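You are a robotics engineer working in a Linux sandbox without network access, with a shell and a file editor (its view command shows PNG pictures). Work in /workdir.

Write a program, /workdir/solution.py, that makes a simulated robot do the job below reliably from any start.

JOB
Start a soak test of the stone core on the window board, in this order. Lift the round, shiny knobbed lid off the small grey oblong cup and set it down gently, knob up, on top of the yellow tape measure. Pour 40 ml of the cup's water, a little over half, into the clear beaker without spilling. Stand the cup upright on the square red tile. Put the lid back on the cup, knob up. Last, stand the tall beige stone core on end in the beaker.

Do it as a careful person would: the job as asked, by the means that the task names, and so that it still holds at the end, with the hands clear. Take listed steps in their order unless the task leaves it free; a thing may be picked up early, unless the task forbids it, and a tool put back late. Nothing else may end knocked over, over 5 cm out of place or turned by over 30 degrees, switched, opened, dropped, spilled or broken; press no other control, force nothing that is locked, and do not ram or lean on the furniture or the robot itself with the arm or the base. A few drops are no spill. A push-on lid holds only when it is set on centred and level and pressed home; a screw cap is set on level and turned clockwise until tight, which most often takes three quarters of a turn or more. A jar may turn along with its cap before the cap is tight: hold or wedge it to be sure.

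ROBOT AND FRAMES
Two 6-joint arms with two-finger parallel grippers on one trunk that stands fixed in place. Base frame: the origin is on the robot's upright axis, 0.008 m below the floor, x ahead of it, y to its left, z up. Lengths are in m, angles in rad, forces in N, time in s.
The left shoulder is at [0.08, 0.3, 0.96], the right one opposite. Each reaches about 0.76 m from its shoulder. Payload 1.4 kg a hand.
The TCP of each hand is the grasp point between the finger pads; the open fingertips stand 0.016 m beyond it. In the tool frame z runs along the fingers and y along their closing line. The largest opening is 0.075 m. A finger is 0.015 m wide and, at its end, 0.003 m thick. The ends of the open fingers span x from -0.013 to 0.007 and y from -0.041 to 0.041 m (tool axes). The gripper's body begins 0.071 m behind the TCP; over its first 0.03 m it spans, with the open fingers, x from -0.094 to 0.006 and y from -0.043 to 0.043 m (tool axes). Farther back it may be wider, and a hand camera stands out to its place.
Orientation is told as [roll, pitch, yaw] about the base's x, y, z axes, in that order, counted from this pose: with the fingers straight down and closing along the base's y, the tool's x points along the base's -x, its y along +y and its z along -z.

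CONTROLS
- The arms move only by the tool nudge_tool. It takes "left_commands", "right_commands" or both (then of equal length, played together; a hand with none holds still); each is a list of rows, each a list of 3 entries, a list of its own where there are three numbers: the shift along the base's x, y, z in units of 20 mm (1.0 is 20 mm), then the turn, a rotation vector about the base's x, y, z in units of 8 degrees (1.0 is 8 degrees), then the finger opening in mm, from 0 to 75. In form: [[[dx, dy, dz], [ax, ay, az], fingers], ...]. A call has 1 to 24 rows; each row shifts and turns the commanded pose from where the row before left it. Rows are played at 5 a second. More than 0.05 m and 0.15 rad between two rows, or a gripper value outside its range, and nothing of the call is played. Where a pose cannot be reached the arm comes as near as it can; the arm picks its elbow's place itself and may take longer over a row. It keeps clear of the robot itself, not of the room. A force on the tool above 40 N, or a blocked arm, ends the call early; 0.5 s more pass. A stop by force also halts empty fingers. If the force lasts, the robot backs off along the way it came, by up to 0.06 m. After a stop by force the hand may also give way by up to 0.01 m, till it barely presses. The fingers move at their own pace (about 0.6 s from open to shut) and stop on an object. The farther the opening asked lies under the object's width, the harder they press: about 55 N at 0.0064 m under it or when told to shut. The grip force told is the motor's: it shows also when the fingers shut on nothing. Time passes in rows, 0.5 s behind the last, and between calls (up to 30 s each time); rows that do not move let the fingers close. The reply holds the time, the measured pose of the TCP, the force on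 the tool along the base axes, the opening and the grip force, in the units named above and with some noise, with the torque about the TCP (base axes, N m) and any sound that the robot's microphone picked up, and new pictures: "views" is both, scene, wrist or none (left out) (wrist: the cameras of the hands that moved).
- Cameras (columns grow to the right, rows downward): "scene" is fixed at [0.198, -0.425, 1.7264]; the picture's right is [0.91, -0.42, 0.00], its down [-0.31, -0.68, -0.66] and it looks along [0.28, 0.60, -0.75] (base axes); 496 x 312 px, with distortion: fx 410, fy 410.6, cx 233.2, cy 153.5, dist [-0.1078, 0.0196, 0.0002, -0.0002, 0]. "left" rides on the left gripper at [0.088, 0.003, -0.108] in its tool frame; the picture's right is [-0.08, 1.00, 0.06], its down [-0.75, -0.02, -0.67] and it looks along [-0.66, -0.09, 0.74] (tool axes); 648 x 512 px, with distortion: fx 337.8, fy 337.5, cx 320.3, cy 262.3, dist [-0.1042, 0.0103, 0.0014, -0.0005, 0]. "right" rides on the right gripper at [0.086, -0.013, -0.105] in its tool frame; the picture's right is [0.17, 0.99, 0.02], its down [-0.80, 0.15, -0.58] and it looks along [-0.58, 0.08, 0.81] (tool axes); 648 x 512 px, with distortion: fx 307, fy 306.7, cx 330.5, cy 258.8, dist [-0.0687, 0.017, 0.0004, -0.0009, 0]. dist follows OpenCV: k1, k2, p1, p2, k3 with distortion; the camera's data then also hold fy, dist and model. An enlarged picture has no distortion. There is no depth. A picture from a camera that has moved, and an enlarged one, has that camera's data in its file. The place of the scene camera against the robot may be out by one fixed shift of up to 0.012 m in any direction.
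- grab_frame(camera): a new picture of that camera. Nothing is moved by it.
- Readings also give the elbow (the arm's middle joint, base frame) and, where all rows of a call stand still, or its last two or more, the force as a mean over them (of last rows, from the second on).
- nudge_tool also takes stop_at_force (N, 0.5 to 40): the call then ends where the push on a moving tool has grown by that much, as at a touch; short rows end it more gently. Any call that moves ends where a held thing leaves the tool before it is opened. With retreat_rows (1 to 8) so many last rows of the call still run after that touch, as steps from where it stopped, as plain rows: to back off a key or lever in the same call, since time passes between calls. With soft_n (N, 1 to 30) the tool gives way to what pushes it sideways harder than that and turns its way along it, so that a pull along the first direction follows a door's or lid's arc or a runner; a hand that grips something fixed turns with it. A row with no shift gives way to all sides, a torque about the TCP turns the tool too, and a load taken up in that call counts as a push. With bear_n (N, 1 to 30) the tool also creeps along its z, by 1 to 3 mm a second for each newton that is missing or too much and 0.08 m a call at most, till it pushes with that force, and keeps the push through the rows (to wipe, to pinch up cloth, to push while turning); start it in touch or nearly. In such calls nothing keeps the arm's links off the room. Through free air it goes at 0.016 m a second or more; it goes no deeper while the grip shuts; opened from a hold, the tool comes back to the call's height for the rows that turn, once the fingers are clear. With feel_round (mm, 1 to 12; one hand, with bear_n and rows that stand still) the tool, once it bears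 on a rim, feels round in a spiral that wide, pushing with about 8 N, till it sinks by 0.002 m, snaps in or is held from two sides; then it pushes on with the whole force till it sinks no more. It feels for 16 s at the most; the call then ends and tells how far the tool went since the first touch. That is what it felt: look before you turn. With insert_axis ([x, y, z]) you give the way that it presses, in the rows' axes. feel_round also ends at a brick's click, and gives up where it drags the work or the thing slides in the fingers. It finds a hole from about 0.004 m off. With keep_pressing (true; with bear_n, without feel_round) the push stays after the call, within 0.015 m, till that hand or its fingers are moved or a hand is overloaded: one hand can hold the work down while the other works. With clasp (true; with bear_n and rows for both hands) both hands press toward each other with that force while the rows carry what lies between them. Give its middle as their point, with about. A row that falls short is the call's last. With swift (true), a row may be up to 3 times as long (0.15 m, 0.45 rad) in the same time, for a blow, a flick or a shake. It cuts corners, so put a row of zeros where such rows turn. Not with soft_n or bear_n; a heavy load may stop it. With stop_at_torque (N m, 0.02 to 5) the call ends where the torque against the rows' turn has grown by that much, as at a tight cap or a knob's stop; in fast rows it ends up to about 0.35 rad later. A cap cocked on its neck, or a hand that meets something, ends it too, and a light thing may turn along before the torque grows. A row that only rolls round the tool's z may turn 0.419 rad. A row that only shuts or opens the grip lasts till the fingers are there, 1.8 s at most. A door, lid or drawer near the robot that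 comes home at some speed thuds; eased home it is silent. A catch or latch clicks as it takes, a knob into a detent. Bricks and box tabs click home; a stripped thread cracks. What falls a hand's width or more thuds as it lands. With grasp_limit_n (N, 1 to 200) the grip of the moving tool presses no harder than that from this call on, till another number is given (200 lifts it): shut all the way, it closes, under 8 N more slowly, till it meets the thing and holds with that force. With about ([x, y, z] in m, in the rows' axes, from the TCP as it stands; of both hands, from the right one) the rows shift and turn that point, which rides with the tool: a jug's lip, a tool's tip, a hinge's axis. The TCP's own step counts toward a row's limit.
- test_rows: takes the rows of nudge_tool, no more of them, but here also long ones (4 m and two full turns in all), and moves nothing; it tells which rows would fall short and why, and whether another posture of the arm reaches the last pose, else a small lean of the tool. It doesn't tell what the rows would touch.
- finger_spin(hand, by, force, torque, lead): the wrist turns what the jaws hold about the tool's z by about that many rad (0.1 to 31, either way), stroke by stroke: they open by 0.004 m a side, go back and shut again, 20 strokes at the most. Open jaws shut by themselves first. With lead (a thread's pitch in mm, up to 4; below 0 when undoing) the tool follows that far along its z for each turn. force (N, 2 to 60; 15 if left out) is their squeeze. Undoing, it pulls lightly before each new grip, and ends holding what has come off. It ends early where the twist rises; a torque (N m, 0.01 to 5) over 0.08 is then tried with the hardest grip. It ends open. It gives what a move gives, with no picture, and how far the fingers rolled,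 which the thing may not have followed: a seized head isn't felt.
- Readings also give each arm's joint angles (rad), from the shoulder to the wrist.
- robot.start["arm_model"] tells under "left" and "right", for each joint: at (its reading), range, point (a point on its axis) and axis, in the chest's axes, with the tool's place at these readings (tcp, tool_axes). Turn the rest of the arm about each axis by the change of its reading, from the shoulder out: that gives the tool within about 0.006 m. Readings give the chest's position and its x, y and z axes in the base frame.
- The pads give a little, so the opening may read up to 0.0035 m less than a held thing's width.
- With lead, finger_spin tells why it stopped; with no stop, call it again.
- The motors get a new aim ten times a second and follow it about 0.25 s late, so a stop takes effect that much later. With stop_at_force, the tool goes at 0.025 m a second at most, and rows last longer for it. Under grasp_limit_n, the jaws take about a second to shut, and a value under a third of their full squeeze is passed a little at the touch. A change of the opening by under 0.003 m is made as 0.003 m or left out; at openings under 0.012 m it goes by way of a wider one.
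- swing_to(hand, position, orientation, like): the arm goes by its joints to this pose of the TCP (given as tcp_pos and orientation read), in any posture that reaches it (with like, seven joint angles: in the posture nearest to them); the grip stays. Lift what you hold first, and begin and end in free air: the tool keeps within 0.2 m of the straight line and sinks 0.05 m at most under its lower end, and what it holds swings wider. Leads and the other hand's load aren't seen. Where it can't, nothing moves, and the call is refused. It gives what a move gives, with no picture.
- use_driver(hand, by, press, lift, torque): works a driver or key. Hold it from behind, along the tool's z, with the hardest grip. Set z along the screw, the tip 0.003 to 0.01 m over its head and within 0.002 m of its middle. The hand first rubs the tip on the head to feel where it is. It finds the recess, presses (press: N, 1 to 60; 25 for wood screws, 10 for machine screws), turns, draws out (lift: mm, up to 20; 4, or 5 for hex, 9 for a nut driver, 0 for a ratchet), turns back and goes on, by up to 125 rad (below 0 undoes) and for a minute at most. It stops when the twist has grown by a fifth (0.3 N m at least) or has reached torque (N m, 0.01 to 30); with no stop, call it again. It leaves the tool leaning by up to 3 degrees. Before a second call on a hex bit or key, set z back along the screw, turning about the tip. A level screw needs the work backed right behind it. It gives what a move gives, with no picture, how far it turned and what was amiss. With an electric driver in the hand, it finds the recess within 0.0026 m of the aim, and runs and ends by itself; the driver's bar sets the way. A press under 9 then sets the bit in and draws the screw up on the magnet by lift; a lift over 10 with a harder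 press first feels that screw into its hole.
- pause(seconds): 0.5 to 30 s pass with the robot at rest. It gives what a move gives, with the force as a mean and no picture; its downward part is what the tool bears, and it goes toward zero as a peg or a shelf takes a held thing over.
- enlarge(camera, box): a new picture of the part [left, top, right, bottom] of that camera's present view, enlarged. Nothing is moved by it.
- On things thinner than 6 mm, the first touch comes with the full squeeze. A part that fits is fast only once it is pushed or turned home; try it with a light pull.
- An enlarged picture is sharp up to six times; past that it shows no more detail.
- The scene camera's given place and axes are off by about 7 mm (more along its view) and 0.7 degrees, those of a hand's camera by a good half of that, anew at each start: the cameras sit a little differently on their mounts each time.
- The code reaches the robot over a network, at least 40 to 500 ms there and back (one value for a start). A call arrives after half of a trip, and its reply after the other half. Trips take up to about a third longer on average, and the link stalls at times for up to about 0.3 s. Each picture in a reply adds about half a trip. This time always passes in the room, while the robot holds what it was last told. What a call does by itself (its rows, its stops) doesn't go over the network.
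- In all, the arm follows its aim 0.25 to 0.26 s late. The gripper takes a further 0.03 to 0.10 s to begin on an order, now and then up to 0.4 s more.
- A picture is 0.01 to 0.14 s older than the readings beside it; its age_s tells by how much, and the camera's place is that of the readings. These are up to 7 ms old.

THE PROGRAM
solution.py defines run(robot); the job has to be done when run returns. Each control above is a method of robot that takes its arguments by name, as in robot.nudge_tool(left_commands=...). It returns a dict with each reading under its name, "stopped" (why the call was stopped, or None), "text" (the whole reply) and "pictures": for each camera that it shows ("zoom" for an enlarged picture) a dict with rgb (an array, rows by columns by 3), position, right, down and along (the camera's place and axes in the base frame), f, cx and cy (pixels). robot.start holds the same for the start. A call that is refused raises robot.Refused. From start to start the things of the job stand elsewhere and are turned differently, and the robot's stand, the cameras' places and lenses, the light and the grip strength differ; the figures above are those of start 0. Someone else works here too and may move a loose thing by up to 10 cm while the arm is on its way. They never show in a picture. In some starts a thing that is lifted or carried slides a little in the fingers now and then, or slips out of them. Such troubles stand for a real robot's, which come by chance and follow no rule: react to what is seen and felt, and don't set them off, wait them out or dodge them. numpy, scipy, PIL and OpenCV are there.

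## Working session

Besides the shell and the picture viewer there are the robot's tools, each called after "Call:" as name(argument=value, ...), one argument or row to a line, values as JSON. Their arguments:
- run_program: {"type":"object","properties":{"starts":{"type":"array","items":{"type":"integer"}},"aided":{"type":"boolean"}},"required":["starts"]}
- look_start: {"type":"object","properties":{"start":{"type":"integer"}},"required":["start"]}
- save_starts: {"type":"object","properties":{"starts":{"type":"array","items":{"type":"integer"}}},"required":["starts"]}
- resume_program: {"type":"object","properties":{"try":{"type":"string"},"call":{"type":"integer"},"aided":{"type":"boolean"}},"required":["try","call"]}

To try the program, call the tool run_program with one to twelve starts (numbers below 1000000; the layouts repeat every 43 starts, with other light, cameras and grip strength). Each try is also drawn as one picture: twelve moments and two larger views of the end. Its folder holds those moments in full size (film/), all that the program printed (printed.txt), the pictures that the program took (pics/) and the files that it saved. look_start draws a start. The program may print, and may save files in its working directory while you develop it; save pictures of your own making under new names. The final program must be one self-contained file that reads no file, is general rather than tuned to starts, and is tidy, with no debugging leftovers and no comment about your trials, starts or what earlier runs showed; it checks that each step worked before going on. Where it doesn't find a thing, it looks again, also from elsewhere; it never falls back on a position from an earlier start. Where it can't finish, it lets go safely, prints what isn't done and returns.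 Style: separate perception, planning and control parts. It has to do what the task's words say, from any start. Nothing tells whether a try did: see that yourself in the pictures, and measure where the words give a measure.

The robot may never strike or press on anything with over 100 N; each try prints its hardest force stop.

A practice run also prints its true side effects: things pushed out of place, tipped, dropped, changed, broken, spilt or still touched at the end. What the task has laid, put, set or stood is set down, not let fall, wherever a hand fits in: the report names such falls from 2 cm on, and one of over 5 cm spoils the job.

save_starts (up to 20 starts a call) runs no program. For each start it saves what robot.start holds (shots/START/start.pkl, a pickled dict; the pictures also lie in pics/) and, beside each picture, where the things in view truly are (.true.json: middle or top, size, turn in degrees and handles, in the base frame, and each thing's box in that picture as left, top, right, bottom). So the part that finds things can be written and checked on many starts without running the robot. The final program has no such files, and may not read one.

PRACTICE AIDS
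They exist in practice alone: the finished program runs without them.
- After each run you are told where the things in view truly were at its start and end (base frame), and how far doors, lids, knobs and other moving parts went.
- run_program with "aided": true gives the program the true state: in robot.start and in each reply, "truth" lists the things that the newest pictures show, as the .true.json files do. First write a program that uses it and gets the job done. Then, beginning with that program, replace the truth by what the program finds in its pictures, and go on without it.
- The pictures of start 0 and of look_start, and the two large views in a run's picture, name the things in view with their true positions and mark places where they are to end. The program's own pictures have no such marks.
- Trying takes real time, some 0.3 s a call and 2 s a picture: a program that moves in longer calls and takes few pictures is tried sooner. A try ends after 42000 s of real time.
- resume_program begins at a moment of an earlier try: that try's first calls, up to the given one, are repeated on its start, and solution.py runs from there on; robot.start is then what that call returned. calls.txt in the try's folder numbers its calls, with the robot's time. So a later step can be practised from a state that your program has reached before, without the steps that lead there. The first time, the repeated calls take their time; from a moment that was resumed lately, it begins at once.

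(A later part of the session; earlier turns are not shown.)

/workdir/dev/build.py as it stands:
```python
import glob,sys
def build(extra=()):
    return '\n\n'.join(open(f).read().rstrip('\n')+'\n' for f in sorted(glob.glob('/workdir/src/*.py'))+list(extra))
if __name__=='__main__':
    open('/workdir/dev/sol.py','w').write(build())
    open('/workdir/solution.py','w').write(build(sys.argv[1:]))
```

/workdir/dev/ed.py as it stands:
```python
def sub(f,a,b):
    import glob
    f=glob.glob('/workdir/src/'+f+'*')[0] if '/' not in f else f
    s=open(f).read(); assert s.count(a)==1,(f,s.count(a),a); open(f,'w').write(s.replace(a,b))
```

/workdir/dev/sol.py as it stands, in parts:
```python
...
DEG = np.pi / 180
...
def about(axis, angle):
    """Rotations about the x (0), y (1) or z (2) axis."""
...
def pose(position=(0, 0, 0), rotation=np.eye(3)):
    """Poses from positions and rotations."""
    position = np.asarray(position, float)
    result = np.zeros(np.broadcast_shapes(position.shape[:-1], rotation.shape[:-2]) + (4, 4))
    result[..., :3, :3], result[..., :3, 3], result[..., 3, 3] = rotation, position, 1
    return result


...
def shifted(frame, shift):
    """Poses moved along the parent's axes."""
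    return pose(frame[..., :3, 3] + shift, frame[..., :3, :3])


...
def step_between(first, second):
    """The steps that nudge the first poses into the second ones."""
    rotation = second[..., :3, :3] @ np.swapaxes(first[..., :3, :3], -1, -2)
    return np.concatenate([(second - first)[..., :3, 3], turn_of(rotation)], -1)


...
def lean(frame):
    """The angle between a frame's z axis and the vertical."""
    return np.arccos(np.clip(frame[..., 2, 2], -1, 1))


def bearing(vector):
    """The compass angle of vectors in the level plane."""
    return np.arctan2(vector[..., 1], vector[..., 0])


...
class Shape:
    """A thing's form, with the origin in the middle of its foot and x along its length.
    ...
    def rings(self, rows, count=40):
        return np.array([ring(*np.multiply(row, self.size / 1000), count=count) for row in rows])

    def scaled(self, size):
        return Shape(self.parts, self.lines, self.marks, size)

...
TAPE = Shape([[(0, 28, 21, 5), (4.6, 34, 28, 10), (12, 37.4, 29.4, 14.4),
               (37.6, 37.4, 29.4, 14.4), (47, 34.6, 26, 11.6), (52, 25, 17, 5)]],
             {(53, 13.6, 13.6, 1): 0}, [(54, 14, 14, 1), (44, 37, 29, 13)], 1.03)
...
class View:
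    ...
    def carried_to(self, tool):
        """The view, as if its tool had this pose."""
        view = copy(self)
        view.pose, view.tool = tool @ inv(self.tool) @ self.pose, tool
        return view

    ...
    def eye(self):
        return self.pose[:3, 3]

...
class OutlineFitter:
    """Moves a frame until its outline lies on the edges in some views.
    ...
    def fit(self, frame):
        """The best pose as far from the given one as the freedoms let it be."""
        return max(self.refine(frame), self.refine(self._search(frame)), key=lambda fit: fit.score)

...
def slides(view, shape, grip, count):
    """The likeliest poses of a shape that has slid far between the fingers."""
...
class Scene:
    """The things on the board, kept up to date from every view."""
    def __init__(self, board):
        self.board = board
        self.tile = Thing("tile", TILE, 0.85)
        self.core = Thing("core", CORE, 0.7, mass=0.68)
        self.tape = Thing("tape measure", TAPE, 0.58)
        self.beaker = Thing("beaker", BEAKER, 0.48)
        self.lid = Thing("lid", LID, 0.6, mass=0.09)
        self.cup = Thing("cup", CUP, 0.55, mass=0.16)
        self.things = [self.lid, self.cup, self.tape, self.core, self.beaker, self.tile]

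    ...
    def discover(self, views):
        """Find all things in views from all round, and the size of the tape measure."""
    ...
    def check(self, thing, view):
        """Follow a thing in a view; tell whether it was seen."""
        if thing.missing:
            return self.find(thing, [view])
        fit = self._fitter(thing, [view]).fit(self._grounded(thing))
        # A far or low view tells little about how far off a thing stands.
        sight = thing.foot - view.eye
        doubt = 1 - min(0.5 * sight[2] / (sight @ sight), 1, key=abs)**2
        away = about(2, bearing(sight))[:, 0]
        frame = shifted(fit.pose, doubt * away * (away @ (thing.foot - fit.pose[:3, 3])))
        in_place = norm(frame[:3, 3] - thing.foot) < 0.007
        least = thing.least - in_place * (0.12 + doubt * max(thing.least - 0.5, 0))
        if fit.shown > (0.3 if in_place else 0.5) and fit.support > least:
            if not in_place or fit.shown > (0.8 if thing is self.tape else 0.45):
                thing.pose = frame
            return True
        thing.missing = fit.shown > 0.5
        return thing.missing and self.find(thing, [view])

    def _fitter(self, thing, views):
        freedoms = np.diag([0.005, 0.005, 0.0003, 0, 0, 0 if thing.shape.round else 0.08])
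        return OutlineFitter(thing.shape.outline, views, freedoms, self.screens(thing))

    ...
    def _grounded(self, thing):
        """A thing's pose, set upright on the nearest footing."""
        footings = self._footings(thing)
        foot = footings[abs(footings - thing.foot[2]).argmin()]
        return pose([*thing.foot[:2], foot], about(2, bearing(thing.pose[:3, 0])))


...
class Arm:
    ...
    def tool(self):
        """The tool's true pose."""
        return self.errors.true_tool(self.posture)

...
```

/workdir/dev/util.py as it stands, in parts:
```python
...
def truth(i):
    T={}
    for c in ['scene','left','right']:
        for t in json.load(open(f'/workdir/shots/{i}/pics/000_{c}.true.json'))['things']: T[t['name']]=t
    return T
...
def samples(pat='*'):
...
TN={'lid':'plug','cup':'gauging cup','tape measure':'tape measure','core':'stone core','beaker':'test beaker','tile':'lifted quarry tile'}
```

```bash
cd /workdir && cat src/90_job.py; cat dev/util.py | head -220; cat tmp/f2.py dev/ed.py dev/dry.py dev/spy.py
```

```text
# ======================================================================================
# The job
# ======================================================================================

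def station(x, y, z, pitch, heading, roll=0):
    """A tool pose, with its angles in degrees."""
    return pose([x, y, z], aimed(pitch * DEG, heading * DEG, roll * DEG))


# Where the hands rest, and the poses from which each first looks over the board.
RESTS = {"left": station(0.23, 0.43, 1.06, 25, 41), "right": station(0.2, -0.45, 1.06, 25, -51)}
TOURS = {
    "left": [station(0.30, 0.30, 1.08, 25, -5, -10), station(0.34, 0.18, 1.07, 30, -65, -60),
             station(0.39, 0.26, 1.17, 40, -5, -80), station(0.30, 0.20, 1.07, 30, 20, -30),
             station(0.25, 0.13, 1.14, 35, -25, -20), station(0.37, 0.09, 1.08, 40, 20, 70),
             station(0.30, 0.28, 1.07, 30, 40, 70), station(0.38, 0.04, 1.08, 30, -40, 80)],
    "right": [station(0.22, -0.16, 1.1, 28, 45), station(0.34, -0.02, 1.1, 30, 25, -40),
              station(0.33, 0.0, 1.15, 36, 60, 10), station(0.36, -0.08, 1.09, 30, 75, 60)]}


@dataclass
class Water:
    """The cup's water at first and now; None where it has yet to be measured."""
    full: float = None
    left: float = None


class Job:
    """The steps in their order. A step that goes wrong is taken up again from how things stand."""

    TRIES = 8
    SHORTFALL = 5 * ML

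    def __init__(self, robot):
        self.left, self.right = self.hands = [Hand(robot, side) for side in ("left", "right")]
        self.hand, self.scene, self.water = self.left, None, Water()

    def run(self):
        steps = [(self.survey, "find the things"),
                 (self.lid_aside, "set the lid on the tape measure"),
                 (self.dose, "pour 40 ml into the beaker and stand the cup on the tile"),
                 (self.lid_back, "put the lid back on the cup"),
                 (self.core_in, "stand the core in the beaker"),
                 (self.confirm, "check that all still stands in its place")]
        while steps and self.attempt(steps[0][0]):
            print("Done:", steps.pop(0)[1])
        self.attempt(self.withdraw)
        for _, words in steps:
            print("NOT done:", words)

    def attempt(self, step):
        for _ in range(self.TRIES):
            try:
                step()
                return True
            except Trouble as trouble:
                print("Trouble:", trouble)
                remedies = {BadGrip: self.set_aside, NoPlan: self.look_over}
                with suppress(Trouble):
                    remedies.get(type(trouble), self.hand.back_off)()
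        return False

    def survey(self):
        """Bring the hands up clear of the board, and look over it with the left one."""
        self.right.fold(RESTS["right"])
        if self.left.aim[2, 3] < 1:
            self.left.move(station(0.29, 0.3, 1.06, 18, 0), BRISK)
        views = self.tour(self.left)
        self.scene = self.left.scene = Scene(Board(views, 0.85))
        self.left.aim = self.left.tool
        self.scene.discover(views)
        for view in views[::3]:
            self.scene.board.align(view, self.scene.screens())
        self.search()

    def lid_aside(self):
        self.bring(self.scene.lid, Place(self.scene.tape))

    def dose(self):
        """Pour, stand the cup on the tile, and check by the water that is left in it."""
        water = self.water
        for _ in range(4):
            pour = water.full is None or water.left is not None
            self.bring(self.scene.cup, Place(self.scene.tile), pour)
            water.left = self.measure_water()
            print(f"Poured {(water.full - water.left) / ML:.1f} ml of {water.full / ML:.1f} ml.")
            if water.full - water.left > DOSE - self.SHORTFALL:
                return
        raise Trouble("too little water was poured")

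    def lid_back(self):
        self.bring(self.scene.lid, Place(self.scene.cup))

    def core_in(self):
        self.bring(self.scene.core, Place(self.scene.beaker, inside=True))

    def confirm(self):
        """Look at the cup once more, and put right what has been moved meanwhile."""
        cup, on_tile = self.scene.cup, Place(self.scene.tile)
        self.search()
        if not self.hand.held:
            self.use(self.left)
            self.hand.inspect(cup, self.hand.aim)
        if not on_tile.holds(cup):
            self.lid_aside()
            self.bring(cup, on_tile)
        self.lid_back()
        self.core_in()

    def bring(self, thing, place, pour=False):
        """Move a thing to its place, after any moves that have to make way for that."""
        self.search()
        for _ in range(4):
            if self.hand.held is not thing:
                self.set_aside()
                if place.holds(thing) and not pour:
                    return
                move = Tactics(self.scene, self.hands).next_move(thing, place, pour)
                if move.place is place and pour and self.water.full is None:
                    self.water.full = self.water.left = self.measure_water(1.3 * DOSE)
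                self.use(move.arm)
                self.hand.take(move)
                if move.place is not place:
                    self.hand.put(move.place)
                    continue
            if pour:
                if self.water.full is None or self.hand.grasps is not GRASPS[CUP][0]:
                    raise BadGrip("the cup wasn't taken up for pouring")
                self.hand.pour(self.water, self.water.full - DOSE)
            self.hand.put(place)
            return
        raise Trouble(f"the {thing.name} can't be got at")

    def measure_water(self, least=0.0):
        """The water in the cup, as this hand sees it, or else the other one."""
        with suppress(NoOutlook):
            return self.hand.measure_water(least)
        self.use(self.right if self.hand is self.left else self.left)
        return self.hand.measure_water(least)

    def set_aside(self):
        """Set down what the hand holds, on a free spot."""
        if self.hand.held:
            self.hand.put(Tactics(self.scene, self.hands).parking(self.hand))

    def use(self, hand):
        """Let the other hand rest, and get this one ready."""
        if hand is not self.hand:
            self.rest()
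            self.hand = hand
        if hand.scene is None:
            views = self.tour(hand)
            screens = self.scene.screens()
            if not any(self.scene.board.align(view, screens, 80) for view in views):
                raise Trouble(f"the {hand.side} hand's camera doesn't show the board")
            for reach, view in product((25, 8), views):
                self.scene.board.align(view, screens, reach)
            hand.scene, hand.aim = self.scene, hand.tool

    @staticmethod
    def tour(hand):
        views = []
        for goal in TOURS[hand.side]:
            hand.swing(goal)
            views.append(hand.picture())
        calibrate_mount(views)
        return views

    def look_over(self):
        """Look at each thing once more."""
        self.use(self.left)
        for thing in self.scene.things:
            with suppress(Trouble):
                self.hand.inspect(thing, self.hand.aim)

    def search(self):
        """Look for missing things: at their last place, and then ever farther from it."""
        board = self.scene.board
        spots = apply(board.frame, np.column_stack(grid(0.13, np.arange(0.2, 0.8, 0.11), 0)))
        for thing in self.scene.things:
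            if thing.missing:
                self.use(self.hand if self.hand.held else self.left)
                nearest_first = spots[np.argsort(norm(spots - thing.foot, axis=1))]
                self.hand.search(thing, [[*thing.foot[:2], board.height], *nearest_first])

    def rest(self):
        if self.hand.scene:
            self.hand.go(RESTS[self.hand.side])
        else:
            self.hand.swing(RESTS[self.hand.side])

    def withdraw(self):
        self.set_aside()
        self.rest()


def run(robot):
    Job(robot).run()
import json,pickle,numpy as np,cv2
def truth(i):
    T={}
    for c in ['scene','left','right']:
        for t in json.load(open(f'/workdir/shots/{i}/pics/000_{c}.true.json'))['things']: T[t['name']]=t
    return T
def start(i): return pickle.load(open(f'/workdir/shots/{i}/start.pkl','rb'))
def proj(p,X):
    X=np.asarray(X,float); d=X-p['position']
    z=d@p['along']; x=d@p['right']/z; y=d@p['down']/z
    k=p.get('dist',np.zeros(5)); r=x*x+y*y; g=1+k[0]*r+k[1]*r*r
    return np.stack([p['f']*(x*g+2*k[2]*x*y+k[3]*(r+2*x*x))+p['cx'],p.get('fy',p['f'])*(y*g+k[2]*(r+2*y*y)+2*k[3]*x*y)+p['cy']],-1)
def sheet(ims,n,path,scale=1):
    h=max(i.shape[0] for i in ims); w=max(i.shape[1] for i in ims)
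    ims=[cv2.copyMakeBorder(i if i.ndim==3 else cv2.cvtColor(i,cv2.COLOR_GRAY2RGB),0,h-i.shape[0],0,w-i.shape[1],cv2.BORDER_CONSTANT) for i in ims]
    while len(ims)%n: ims.append(np.zeros_like(ims[0]))
    o=np.vstack([np.hstack(ims[i:i+n]) for i in range(0,len(ims),n)])
    if scale!=1: o=cv2.resize(o,None,fx=scale,fy=scale,interpolation=cv2.INTER_AREA if scale<1 else cv2.INTER_CUBIC)
    cv2.imwrite(path,o[...,::-1])
def circ(c,r,z,n=48):
    a=np.linspace(0,2*np.pi,n); return np.c_[c[0]+r*np.cos(a),c[1]+r*np.sin(a),z+0*a]
def rect(c,s,yaw,z):
    a=np.radians(yaw); u=np.array([np.cos(a),np.sin(a)]); v=np.array([-u[1],u[0]])
    P=[np.r_[np.array(c[:2])+i*u*s[0]/2+j*v*s[1]/2,z] for i,j in [(1,1),(1,-1),(-1,-1),(-1,1),(1,1)]]
    return np.vstack([np.linspace(P[i],P[i+1],10) for i in range(4)])
def curves(T):
    C=[]
    for n,t in T.items():
        if n in('plug',): C.append(circ(t['centre'],.034,t['foot_top_z'][0]))
        if n in('test beaker','stone core'): C+=[circ(t['centre'],t['size'][1]/2,z) for z in t['foot_top_z']]
        if n in('gauging cup','lifted quarry tile','tape measure'): C+=[rect(t['centre'],t['size'],t['yaw'],z) for z in t['foot_top_z']]
    return C
def draw(p,C,col=(0,255,0),im=None):
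    im=p['rgb'].copy() if im is None else im
    for c in C:
        d=c-p['position']
        if ((d@p['along'])<0.4*np.linalg.norm(d,axis=1)).any(): continue
        cv2.polylines(im,[np.round(proj(p,c)*16).astype(np.int32)],False,col,1,cv2.LINE_AA,4)
    return im
def runlog(n,s="*"):
    import glob; return pickle.load(open(glob.glob(f'/workdir/runs/{n:03d}_start{s}/log.pkl')[0],'rb'))
def flip(im): return np.ascontiguousarray(im[::-1,::-1])
def posture_of(r,side,link,load=0):
    import sol
    from scipy.spatial.transform import Rotation
    T=sol.pose(r[side+'_tcp_pos'],Rotation.from_euler('xyz',r[side+'_orientation']).as_matrix()@sol.FINGERS_DOWN)
    q=link.inverse(T)[0]; P=sol.Posture(T,q,r[side+'_opening'],load)
    if 'cmd' in r and r['cmd'][0]==side: P.way=-np.tanh((q-link.inverse(sol.pose(*r['cmd'][1:]))[0])/.004)
    return P
def dots(v,X,im=None,col=(0,255,0),k=1):
    if im is None: im=cv2.resize(v.rgb,None,fx=k,fy=k,interpolation=cv2.INTER_CUBIC)
    for u in v.project(X):
        x,y=np.round((u+.5)*k-.5).astype(int)
        if 0<=x<im.shape[1] and 0<=y<im.shape[0]: im[y,x]=col
    return im
def fat(v,X,k=1,im=None,col=(0,255,0)):
    if im is None: im=cv2.resize(v.rgb,None,fx=k,fy=k,interpolation=cv2.INTER_CUBIC)
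    for u in v.project(X): cv2.circle(im,tuple(np.round(((u+.5)*k-.5)*16).astype(int).tolist()),12,col,-1,cv2.LINE_AA,4)
    return im
def mkview(d,P,E):
    import sol
    v=sol.View.__new__(sol.View); v.rgb=d['rgb']; v.lens=sol.Lens.__new__(sol.Lens); v.lens.__dict__=d['lens']; v.given=d['given']; v.errors=E; v.posture=sol.Posture(**P) if P else None; v.place(); return v
def survey(s):
    import sol,glob
    o=pickle.load(open(sorted(glob.glob(f'/workdir/runs/*_start{s}/survey.pkl'))[-1],'rb')); E=sol.ArmErrors(sol.Linkage(start(s%43),'left'))
    return [mkview(d,P,E) for d,P in o['views']],o
NAMES={'plug':'LID','gauging cup':'CUP','test beaker':'BEAKER','stone core':'CORE','lifted quarry tile':'TILE','tape measure':'TAPE'}
def true_things(s):
    import sol
    T=truth(s%43) if isinstance(s,int) else s
    return {k:(getattr(sol,k),sol.pose([*T[n]['centre'][:2],T[n]['foot_top_z'][0]],sol.about(2,np.radians(T[n]['yaw'])))) for n,k in NAMES.items() if n in T}
def board(s): return pickle.load(open(f'/workdir/tmp/board{s}.pkl','rb'))
def crop(v,P,size=300,pad=8,marks=True):
    u=v.project(P); u=u[u[:,0]>-500]; c=(u.min(0)+u.max(0))/2; h=(u.max(0)-u.min(0)).max()/2+pad; k=size/2/h
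    up=v.project(P.mean(0)+[0,0,.01])-v.project(P.mean(0)); up/=np.linalg.norm(up); R=k*np.array([[-up[1],up[0]],-up]); M=np.c_[R,size/2-R@c]
    im=cv2.warpAffine(v.rgb,M,(size,size),flags=cv2.INTER_CUBIC)
    if marks:
        for x in u@R.T+M[:,2]: cv2.circle(im,tuple(np.round(x*16).astype(int).tolist()),8,(0,255,0),-1,cv2.LINE_AA,4)
    return im
def true_scene(s):
    import sol,types
    T=truth(s%43); B=sol.Board.__new__(sol.Board); B.height=T['gauging cup']['foot_top_z'][0]
    c=np.array([t['centre'] for n,t in T.items() if n.startswith('scrap')] or [t['centre'] for n,t in T.items() if n.startswith('yello')])[0]; l=np.array(T['laser level']['centre']) if 'laser level' in T else c+[0,.82,0]; loc=np.array([.143,.105,0] if any(n.startswith('scrap') for n in T) else [.045,.159,0])
    R=sol.about(2,sol.bearing(l-c)-sol.bearing(np.array([.142,.926,0])-loc)); o=c-R@loc; B.frame=sol.pose([*o[:2],B.height],R); S=sol.Scene(B)
    for k,(sh,P) in true_things(s).items(): t=getattr(S,k.lower()); t.pose=P; t.missing=False
    return S
def arm(s,side):
    import sol,types
    return sol.Hand(types.SimpleNamespace(start=start(s%43)),side)
def rec(n,s):
    f=open(f'/workdir/runs/{n:03d}_start{s}/rec.pkl','rb')
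    while True:
        try: yield pickle.load(f)
        except EOFError: return
def calls(n,s,lo=0,hi=10**6):
    i=-1
    for name,k,r in rec(n,s):
        if name!='joints': i+=1
        if i>hi: return
        if i>=lo: yield i,name,k,r
class Replay:
    """feeds a run's recorded replies to a (slightly) changed program"""
    Refused=KeyError
    def __init__(s,n,st,stop=10**6): s.it=((a,b,c) for a,b,c in rec(n,st) if a!='joints'); s.start=next(s.it)[2]; s.n=0; s.stop=stop; s.truth={}
    def __getattr__(s,name):
        def call(**k):
            if s.n>=s.stop: raise StopIteration
            a,b,c=next(s.it); s.n+=1; assert a==name,(s.n,a,name)
            s.truth.update({t['name']:t for t in c.get('truth') or []})
            return c
        return call
def samples(pat='*'):
    "yields (run name, Scene as after the look, sample)"
    import glob,sol
    for f in sorted(glob.glob(f'/workdir/tmp/ups{pat}.pkl')):
        B,size,ups=pickle.load(open(f,'rb'))
        for u in ups:
            S=sol.Scene(B); S.tape.shape=sol.TAPE.scaled(size)
            for t in S.things: t.pose,t.missing=u['after'][t.name]
            yield f[16:-4],S,u
TN={'lid':'plug','cup':'gauging cup','tape measure':'tape measure','core':'stone core','beaker':'test beaker','tile':'lifted quarry tile'}
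import sys,glob,re,pickle,os; sys.path.insert(0,'dev')
import numpy as np, cv2; cv2.setNumThreads(1)
import util, sol
from sol import *
files=sys.argv[1:] or sorted(glob.glob('tmp/sv_*.pkl'))+sorted(glob.glob('tmp/board*.pkl'))
for f in files:
    s=int(re.findall(r'(\d+)\.pkl',f)[0]); views,B=pickle.load(open(f,'rb')); T=util.true_things(s)
    S=Scene(B); out=[]
    def find(self,thing,views):
        fitter = self._fitter(thing, views)
        area = self.board.covers(COARSE.plane(self.board.height), 0.005)
        fits = [fitter.refine(frame) for foot in self._footings(thing) for frame in spot(thing.shape, views, foot, area, 3)]
        P=T[thing.name.split()[0].upper()][1]
        good=[f for f in fits if norm(f.pose[:3,3]-P[:3,3])<.025]; bad=[f for f in fits if norm(f.pose[:3,3]-P[:3,3])>=.025]
        w=lambda L:'%d/%d/%d'%tuple(100*x for x in max([(f.support,f.score,f.shown) for f in L] or [(0,0,0)]))
        out.append('%s %s vs %s'%(thing.name[:4],w(good),w(bad)))
        if thing is self.lid: K=self._fitter(replace(thing,shape=KNOB),views); out.append('knob %s vs %s'%(w([K.refine(f.pose) for f in good if f.support>.6]),w([K.refine(f.pose) for f in bad if f.support>.6])))
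        return real(self,thing,views)
    real=Scene.find; Scene.find=find; S.discover(views); Scene.find=real
    print(f[4:-4],' | '.join(out),[t.name for t in S.things if t.missing or norm(t.foot-T[t.name.split()[0].upper()][1][:3,3])>.025])
def sub(f,a,b):
    import glob
    f=glob.glob('/workdir/src/'+f+'*')[0] if '/' not in f else f
    s=open(f).read(); assert s.count(a)==1,(f,s.count(a),a); open(f,'w').write(s.replace(a,b))
def _dry(self,water,keep):
    beaker=self.scene.beaker
    way,cost=self.planner().pour(beaker,inv(self.grip)); _say('== dry pour',way/DEG,cost)
    if np.isinf(cost): raise BadGrip('no pour')
    t=pouring(beaker,*way,0)@inv(self.grip); self.inspect(beaker,t); self._expect_firm(); self.go(t); self.look(); water.left=None; water.full+=DOSE
Hand.pour=_dry
import pickle as _pk, time as _tm, traceback as _tb
cv2.setNumThreads(1)
np.set_printoptions(precision=1,suppress=True,linewidth=220)
_LOG=open('trace.txt','w'); _REC=open('rec.pkl','wb'); _ST=dict(n=0,t=0,pic=0,truth={},job=None)
def _say(*a): print('[%d %.0fs]'%(_ST['n'],_ST['t']),*a,file=_LOG,flush=True)
class _Spy:
    def __init__(s,robot): s.robot=robot; s.start=robot.start; s.Refused=robot.Refused; _pk.dump(('start',{},dict(robot.start)),_REC)
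    def __getattr__(s,name):
        def call(**k):
            r=getattr(s.robot,name)(**k); _ST['n']+=1; _ST['t']=r.get('time_s',_ST['t']); _pk.dump((name,k,dict(r)),_REC); _REC.flush()
            for t in r.get('truth') or []:
                o=_ST['truth'].get(t['name']); _ST['truth'][t['name']]=t; j=_ST['job']
                held=[_N[h.held.name] for h in j.hands if h.held]
                if o and not o.get('held') and t['name'] not in held and norm(np.subtract(t['centre'],o['centre']))>.004: _say('!! TRUE MOVE',t['name'],o['centre'],t['centre'],t.get('tilt'))
                t['held']=t['name'] in held
            if r.get('stopped'): _say('!! STOPPED',r['stopped'],[l for l in r['text'].split('\n') if not l.startswith(('left','right','chest'))])
            elif 'leant' in r.get('text','') or 'out of reach' in r.get('text','') or 'sound' in r.get('text',''): _say('!! TEXT',[l for l in r['text'].split('\n') if not l.startswith(('left','right','chest'))])
            return r
        return call
_N={'lid':'plug','cup':'gauging cup','tape measure':'tape measure','core':'stone core','beaker':'test beaker','tile':'lifted quarry tile'}
def _wrap(cls,name,after):
    f=getattr(cls,name)
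    def g(self,*a,**k):
        r=f(self,*a,**k); after(self,r,*a,**k); return r
    setattr(cls,name,g)
def _announce(cls,name):
    f=getattr(cls,name)
    def g(self,*a,**k):
        _say('>>',getattr(self,'side',''),name,*[getattr(x,'thing',x).name for x in a if isinstance(x,(Thing,Move))],'cpu %.0f'%_tm.process_time())
        try: return f(self,*a,**k)
        except Trouble as e: _say('!! TROUBLE in',name,e); raise
    setattr(cls,name,g)
for _n in 'take put pour measure_water inspect back_off let_go'.split(): _announce(Hand,_n)
def _sent(self,r,c,**k):
    e=step_between(self.aim,self.tool); q=self.errors.nominal.inverse(self.command)[0]
    _say('   mv',self.side[0],len(c),'at',np.int32(self.aim[:3,3]*1000),'err',e[:3]*1000,e[3:]/DEG,'open %.1f'%(1000*self.posture.opening))
    _pk.dump(('joints',dict(side=self.side,n=len(c),cmd=q,read=self.posture.joints,way=self.way,trim=self.trim,load=self.load,t=_ST['t']),{}),_REC)
_wrap(Arm,'_send',_sent)
_FITS=[]
_wrap(OutlineFitter,'fit',lambda self,r,frame:_FITS.append((self.outline,r,frame)))
def _looked(self,seen):
    o=[]
    H=[x for x in _FITS if self.held and x[0]==self.held.shape.outline]
    if len(H)>1: b=max(H,key=lambda x:x[1].merit); _FITS[:len(H)]=[H[0]]+[(b[0],b[1],H[0][2])]*(b is not H[0])
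    for ol,f,fr in _FITS:
        for t in self.scene.things:
            if ol==t.shape.outline and f.shown>.2: o.append('%s%s %d/%d %s%s'%('H:' if t is self.held else '+' if t in seen else '?' if t.missing else '.',t.name[:4],100*f.shown,100*f.support,(f.pose-fr)[:3,3]*1000,step_between(fr,f.pose)[3:]/DEG if t is self.held else ''))
    _FITS.clear(); _say('   look',*o)
    if _ST['truth']:
        o=[]
        for t in seen+[self.held]*bool(self.held):
            T=_ST['truth'].get(_N[t.name])
            if T: o.append('%s %s%s'%(t.name[:4],np.int32(np.round(((t.foot+t.top)/2-T['centre'])*1000)),' tilt %.1f/%d'%(lean(t.pose)/DEG,T['tilt']) if t is self.held else ''))
        _say('     vs truth',*o)
_wrap(Hand,'look',_looked)
_al=Board.align
def _align(self,view,*a):
    t=view.tool; ok=_al(self,view,*a); e=step_between(t,view.tool)
    if not ok or norm(e[:3])>.0007: _say('     align',ok,e[:3]*1000,e[3:]/DEG)
    return ok
Board.align=_align
_wrap(Tactics,'next_move',lambda self,m,*a:_say('== move',m.arm.side,m.thing.name,'to',m.place.base.name if m.place.base else 'spot','pitch %.0f cost %.1f'%(180-lean(m.hold.grasp)/DEG,m.cost)))
_wrap(Hand,'measure_water',lambda self,v,*a:_say('== water %.1f'%(v/ML)))
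def run(robot):
    try:
        _ST['job']=j=Job(_Spy(robot)); j.run()
    except Exception: _say(_tb.format_exc()); print(_tb.format_exc()[-500:])
    _say('end cpu %.0f'%_tm.process_time())
```

```bash
cd /workdir && cat > tmp/e1.py <<'EOF'
import sys; sys.path.insert(0,'dev')
from ed import sub
sub('25','''    parts' contours, each with its shade: 1 if it is lighter outside. Marks are the rings that
    the thing is first spotted by.
    """

    def __init__(self, parts, lines, marks, size=1.0):
        self.parts, self.lines, self.marks, self.size = parts, lines, marks, size
        self.meshes = [self.rings(part) for part in parts]
        self.hulls = [self.rings(part, 12).reshape(-1, 3) for part in parts]
''','''    parts' contours, each with its shade: 1 if it is lighter outside. Marks are the rings that
    the thing is first spotted by. The bulk is the room that it takes, if more than its parts.
    """

    def __init__(self, parts, lines, marks, bulk=None, size=1.0):
        self.parts, self.lines, self.marks, self.bulk, self.size = parts, lines, marks, bulk, size
        self.meshes = [self.rings(part) for part in parts]
        self.hulls = [self.rings(part, 12).reshape(-1, 3) for part in bulk or parts]
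''')
sub('25','Shape(self.parts, self.lines, self.marks, size)','Shape(self.parts, self.lines, self.marks, self.bulk, size)')
sub('25','''TAPE = Shape([[(0, 28, 21, 5), (4.6, 34, 28, 10), (12, 37.4, 29.4, 14.4),
               (37.6, 37.4, 29.4, 14.4), (47, 34.6, 26, 11.6), (52, 25, 17, 5)]],
             {(53, 13.6, 13.6, 1): 0}, [(54, 14, 14, 1), (44, 37, 29, 13)], 1.03)
''','''TAPE = Shape([[(21.2, 26, 17.1, 4.7), (25.6, 34.6, 25.7, 12.2), (34.3, 38, 29.1, 15.9),
               (39.3, 38, 29.1, 15.9), (48, 34.6, 25.7, 12.2), (52.5, 26, 17.1, 4.7)]],
             {(53.6, 13.7, 13.7, 1): 0}, [(53.6, 13.7, 13.7, 1), (42, 37.5, 28.7, 14)],
             [[(0, 30, 22, 6), (9, 39, 30, 15), (39.3, 38, 29.1, 15.9), (48, 34.6, 25.7, 12.2),
               (52, 26, 17.1, 4.7)]], 1.02)
''')
EOF
cp -r src tmp/src_016 && python3 tmp/e1.py && python3 dev/build.py dev/spy.py dev/dry.py && OMP_NUM_THREADS=1 python3 tmp/f2.py | grep -o "^[a-z_0-9]* \|tape [0-9/]* vs [0-9/]*\|\[.*\]" | tr '\n' ' ' | sed 's/\] /]\n/g'; cat tmp/h1.py
```

```text
sv_13_17  tape 87/68/100 vs 40/22/100 []
sv_13_2  tape 90/69/100 vs 35/26/100 []
sv_13_26  tape 94/60/100 vs 32/18/100 []
sv_13_29  tape 73/54/100 vs 36/26/100 []
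sv_13_3  tape 93/68/100 vs 35/21/100 []
sv_13_9  tape 74/47/100 vs 32/19/100 []
board0  tape 97/77/100 vs 39/24/100 []
board11  tape 86/68/100 vs 43/32/100 []
board13  tape 90/73/100 vs 35/19/100 []
board19  tape 88/74/100 vs 32/18/100 []
board2  tape 91/68/100 vs 42/24/100 []
board23  tape 94/77/100 vs 45/31/100 []
board27  tape 67/44/100 vs 43/22/100 []
board29  tape 74/54/100 vs 29/16/100 []
board31  tape 92/71/100 vs 31/19/100 []
board6  tape 83/65/100 vs 38/23/100 []
import sys; sys.path.insert(0,'/workdir/dev')
from util import *; from sol import *
L=[]
for name,S,u in samples():
    v=u['view']; t=S.tape; T=u['truth'].get('tape measure')
    sg=list(S._fitter(t,[v])._sightings(t.pose))
    if not sg or sg[0][2]<.8 or not T: continue
    P=pose(t.foot,about(2,T['yaw']*DEG)); e=apply(inv(P),v.eye)
    if name=='16_6' and u['n']>42: continue
    if norm(e)<.26: L.append((bearing(e)/DEG,np.degrees(np.arctan2(e[2]-.027,norm(e[:2]))),norm(e),name,u['n'],v,P,t.shape.size,T['size']))
L.sort(key=lambda x:x[0]); pickle.dump(L,open('tmp/tapes.pkl','wb')); ims=[]
for a,el,d,name,n,v,P,sz,ts in L:
    im=crop(v,apply(P,TAPE.scaled(sz).outline(apply(inv(P),v.eye))[0]),300,12); cv2.putText(im,'%s %d az%d el%d'%(name,n,a,el),(3,15),0,.5,(255,255,0),1); ims.append(im)
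print(len(L),{x[3]:(round(x[7],3),x[8]) for x in L}); sheet(ims[::max(1,len(ims)//20)][:24],6,'tmp/a.png')
```

```bash
cd /workdir && cat > tmp/h3.py <<'EOF'
import sys,glob,re,pickle; sys.path.insert(0,'/workdir/dev')
from util import *; from sol import *
cv2.setNumThreads(1)
for f in sorted(glob.glob('tmp/sv_*.pkl'))+sorted(glob.glob('tmp/board*.pkl')):
    s=int(re.findall(r'(\d+)\.pkl',f)[0]); views,B=pickle.load(open(f,'rb')); T=truth(s)['tape measure']
    S=Scene(B); S.discover(views); print(s,round(S.tape.shape.size,3),np.round(np.array(T['size'])/[.079,.0613,.052],3), round((bearing(S.tape.pose[:3,0])/DEG-T['yaw']+90)%180-90,1))
EOF
cat > tmp/h4.py <<'EOF'
import sys; sys.path.insert(0,'/workdir/dev')
from util import *; from sol import *
cv2.setNumThreads(1)
R={}; F=[]; rng=np.random.default_rng(0)
for name,S,u in samples():
    v=u['view']; t=S.tape; T=u['truth'].get('tape measure')
    if not T: continue
    t.shape=TAPE.scaled(T['size'][0]/.079)
    if abs((S.lid.foot-t.top)[2])<.005 and u['held']!='lid': continue
    if name=='16_6' and u['n']>42: t.pose=P6
    P6=t.pose
    f=S._fitter(t,[v]).fit(S._grounded(t))
    if f.shown>.3: R.setdefault(name,[]).append('%d:%d/%d/%.0f'%(u['n'],100*f.shown,100*f.support,1000*norm(f.pose[:3,3]-t.foot)))
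    a=rng.uniform(0,7); d=rng.uniform(.03,.1); P=t.pose; t.pose=shifted(P,about(2,a)[:,0]*d)
    f=S._fitter(t,[v]).fit(S._grounded(t))
    if f.shown>.3 and norm(f.pose[:3,3]-P[:3,3])>.015: F.append((round(f.support,2),round(f.shown,2),int(1000*norm(f.pose[:3,3]-t.foot))))
for k,v in R.items(): print(k,*v)
print(len(F),sorted(F)[::-1][:15])
EOF
OMP_NUM_THREADS=1 python3 tmp/h3.py > tmp/h3.out & OMP_NUM_THREADS=1 python3 tmp/h4.py | sed 's/np.float64//g'; wait; cat tmp/h3.out
```

```text
12_13 27:100/89/2 30:44/65/2 92:63/85/3 104:100/84/2 106:87/75/2 110:75/75/2 113:56/85/2 119:100/87/1 121:69/78/1 123:74/89/1 125:56/83/3 129:34/88/4 132:54/79/3 138:100/90/1 142:71/91/2 144:56/83/3 148:33/78/4 150:61/92/1 169:33/86/1
12_23 20:75/93/2 22:50/77/2 27:44/75/2 29:72/92/2 32:44/89/2 144:83/90/2 185:100/94/2 186:100/94/2
14_17 20:47/91/1 31:97/89/1 34:59/80/1 111:78/80/1 113:93/87/1 115:71/94/1 155:100/87/1 157:60/92/3
14_2 28:78/82/0 31:46/67/1 86:67/77/0 88:100/88/1 98:48/97/0 111:37/93/1 123:38/97/0 130:100/81/0 132:82/87/2
14_26 29:100/96/1 32:41/89/1 118:67/95/1 120:96/98/1 122:55/98/1 162:82/96/1 164:54/98/1
14_3 36:100/96/2 39:47/90/1 104:70/93/1 106:89/93/1 138:37/93/1 144:100/97/0 146:56/89/0
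14_8 28:100/88/0 31:40/82/1 106:66/86/1 111:100/43/1 121:63/86/1 123:80/95/1
16_11 20:62/96/3 22:58/98/2 27:31/74/3 31:94/89/3 34:50/95/3 115:68/93/2 117:67/96/2 119:100/96/2 160:100/97/2
16_12 31:100/95/1 34:48/60/1 82:65/67/1 84:67/84/1 86:79/74/1 128:100/80/3
16_27 30:100/92/2 33:45/67/1 80:64/78/1 82:75/84/1 119:71/94/1
16_29 29:100/98/0 31:93/91/0 36:77/89/1 38:77/96/1 40:100/92/1 43:52/96/1 91:95/73/2 93:68/98/1 95:52/90/5 105:100/84/1 144:54/64/2
16_32 31:100/85/2 34:49/71/2 113:61/84/2 115:100/91/2 161:83/95/2
16_5 30:100/80/1 33:43/76/1 107:57/85/2 109:78/91/2 151:52/96/1 153:100/94/0
16_6 20:42/94/2 32:100/92/4 35:100/82/2 38:76/92/3 40:100/79/3 42:100/86/2 44:100/95/2 47:100/62/2 50:92/81/3 52:90/87/2 54:100/93/2 57:100/66/2 60:71/79/3 62:92/77/3 64:100/93/2 67:100/62/2 70:100/94/2 72:100/91/2 75:100/88/2 78:100/92/2 80:100/94/2 83:100/70/2 86:91/85/2 88:100/94/2 91:100/82/2 94:100/92/2 96:100/93/2 99:100/80/2
16_9 30:91/95/0 33:45/95/0 81:64/97/0 83:96/98/0 138:95/87/1
143 [((0.71), (0.53), 9), ((0.69), (0.77), 5), ((0.64), (0.42), 10), ((0.58), (0.45), 9), ((0.57), (0.8), 11), ((0.56), (0.38), 5), ((0.54), (0.61), 10), ((0.53), (0.45), 5), ((0.52), (1.0), 5), ((0.5), (0.78), 12), ((0.5), (0.64), 15), ((0.48), (0.34), 10), ((0.47), (0.88), 6), ((0.47), (0.56), 4), ((0.47), (0.47), 7)]
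17 1.03 [1.025 1.028 1.019] -0.5
2 1.015 [1.    1.011 1.   ] -0.6
26 1.045 [1.038 1.044 1.038] -0.2
29 1.06 [1.038 1.044 1.038] 0.4
3 1.045 [1.038 1.044 1.038] -0.2
9 1.06 [1.063 1.06  1.058] 0.7
0 1.015 [1.    1.011 1.   ] 0.1
11 1.045 [1.051 1.044 1.038] -0.5
13 1.0 [1.    0.995 1.   ] -0.2
19 1.015 [1.013 1.011 1.019] -0.5
2 1.0 [1.    1.011 1.   ] -0.6
23 1.03 [1.038 1.028 1.038] 0.5
27 1.075 [1.063 1.06  1.058] 0.4
29 1.06 [1.038 1.044 1.038] 0.5
31 1.03 [1.025 1.028 1.038] 0.5
6 1.03 [1.013 1.011 1.019] 0.8
```

```bash
cd /workdir && cat > tmp/e1.py <<'EOF'
import sys; sys.path.insert(0,'dev')
from ed import sub
sub('25',"(52, 26, 17.1, 4.7)]], 1.02)","(52, 26, 17.1, 4.7)]], 1.04)")
sub('40','TAPE, 0.58)','TAPE, 0.64)')
sub('40','''            if not in_place or fit.shown > (0.8 if thing is self.tape else 0.45):
''','''            if fit.shown > 0.45:
''')
EOF
python3 tmp/e1.py && python3 dev/build.py dev/spy.py dev/dry.py
cat > tmp/h5.py <<'EOF'
import sys; sys.path.insert(0,'/workdir/dev')
from util import *; from sol import *
cv2.setNumThreads(1); np.set_printoptions(precision=1,suppress=True)
for name,S,u in samples():
    if not u['held']: continue
    t=[t for t in S.things if t.name==u['held']][0]; grip=u['grip']
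    view, shape = u['view'].carried_to(np.eye(4)), t.shape
    freedoms = np.diag([0.004, 0.0005, 0.004, 0.015, 0.06, 0.015])
    freedoms[3:, :3] = np.cross(freedoms[3:, 3:], grip[:3, 3])
    fitter = OutlineFitter(shape.outline, [view], freedoms)
    fit = fitter.fit(grip)
    if fit.merit<.45:
        w=max(map(fitter.fit, slides(view, shape, grip, 8)),key=lambda f:f.merit)
        d=lambda f:(step_between(grip,f.pose)*[1000,1000,1000,1/DEG,1/DEG,1/DEG])[[0,2,4]]
        print(name,u['n'],t.name,'%.2f (%.2f %.2f)'%(fit.merit,fit.score,fit.support),d(fit),'wide %.2f'%w.merit,d(w),'tilt',u['truth'].get(TN[t.name],{}).get('tilt'),'%.1f'%(lean(u['view'].tool@grip)/DEG))
EOF
OMP_NUM_THREADS=1 python3 tmp/f2.py | grep -o "^[a-z_0-9]* \|tape [0-9/]* vs [0-9/]*\|\[.*\]" | tr '\n' ' ' > tmp/f2.out & OMP_NUM_THREADS=1 python3 tmp/h5.py; wait; cat tmp/f2.out; cat tmp/s1.py
```

```text
sv_13_17  tape 86/65/100 vs 52/31/100 [] sv_13_2  tape 89/56/100 vs 41/29/88 [] sv_13_26  tape 96/74/100 vs 36/23/100 [] sv_13_29  tape 79/62/100 vs 43/24/100 [] sv_13_3  tape 98/82/100 vs 32/17/100 [] sv_13_9  tape 92/63/100 vs 38/24/94 [] board0  tape 91/64/100 vs 42/24/100 [] board11  tape 89/75/100 vs 42/32/100 [] board13  tape 87/60/100 vs 46/23/16 [] board19  tape 87/59/100 vs 29/17/100 [] board2  tape 84/54/100 vs 30/24/100 [] board23  tape 95/79/100 vs 33/19/100 [] board27  tape 85/58/100 vs 42/24/100 [] board29  tape 79/62/100 vs 43/24/100 [] board31  tape 93/74/100 vs 33/17/100 [] board6  tape 86/65/100 vs 35/23/100 [] """dump seat() and update() samples by replaying runs with their own code: tmp/ups{n}_{s}.pkl"""
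import sys,types,importlib; sys.path.insert(0,'/workdir/dev')
from util import *
from copy import deepcopy,copy
cv2.setNumThreads(1)
n=int(sys.argv[1])
for s in eval(sys.argv[2]):
    src=open(f'runs/{n:03d}_start{s}/solution.py').read(); sol=types.ModuleType('sol'); sys.modules['sol']=sol
    exec(src.split('import pickle as _pk')[0],sol.__dict__)
    if 'def _dry' in src: exec('def _dry'+src.split('def _dry')[1],sol.__dict__)
    sol._say=lambda *a:None; sol.print=lambda *a:None
    st=sol.seat; up=sol.Scene.update; ups=[]; G=[None]
    def seat_(v,t,g):
        r=st(v,t,g); G[0]=(g,r); return r
    def update(self,v,held=None):
        state=lambda:{t.name:(t.pose.copy(),t.missing) for t in self.things}
        before=state(); r=up(self,v,held); w=copy(v); w.__dict__.pop('tones',None)
        ups.append(dict(n=R.n,view=deepcopy(w),held=held and held.name,grip=held and G[0],before=before,after=state(),truth=deepcopy(R.truth))); return r
    sol.seat=seat_; sol.Scene.update=update; R=Replay(n,s); J=sol.Job(R)
    try: J.run()
    except (StopIteration,AssertionError) as e: print('ended',repr(e))
    print(s,R.n,len(ups)); pickle.dump((J.scene.board,J.scene.tape.shape.size,ups),open(f'tmp/ups{n}_{s}.pkl','wb'))Traceback (most recent call last):
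  File "/workdir/tmp/h5.py", line 9, in <module>
    freedoms[3:, :3] = np.cross(freedoms[3:, 3:], grip[:3, 3])
                                                  ~~~~^^^^^^^
TypeError: tuple indices must be integers or slices, not tuple
```

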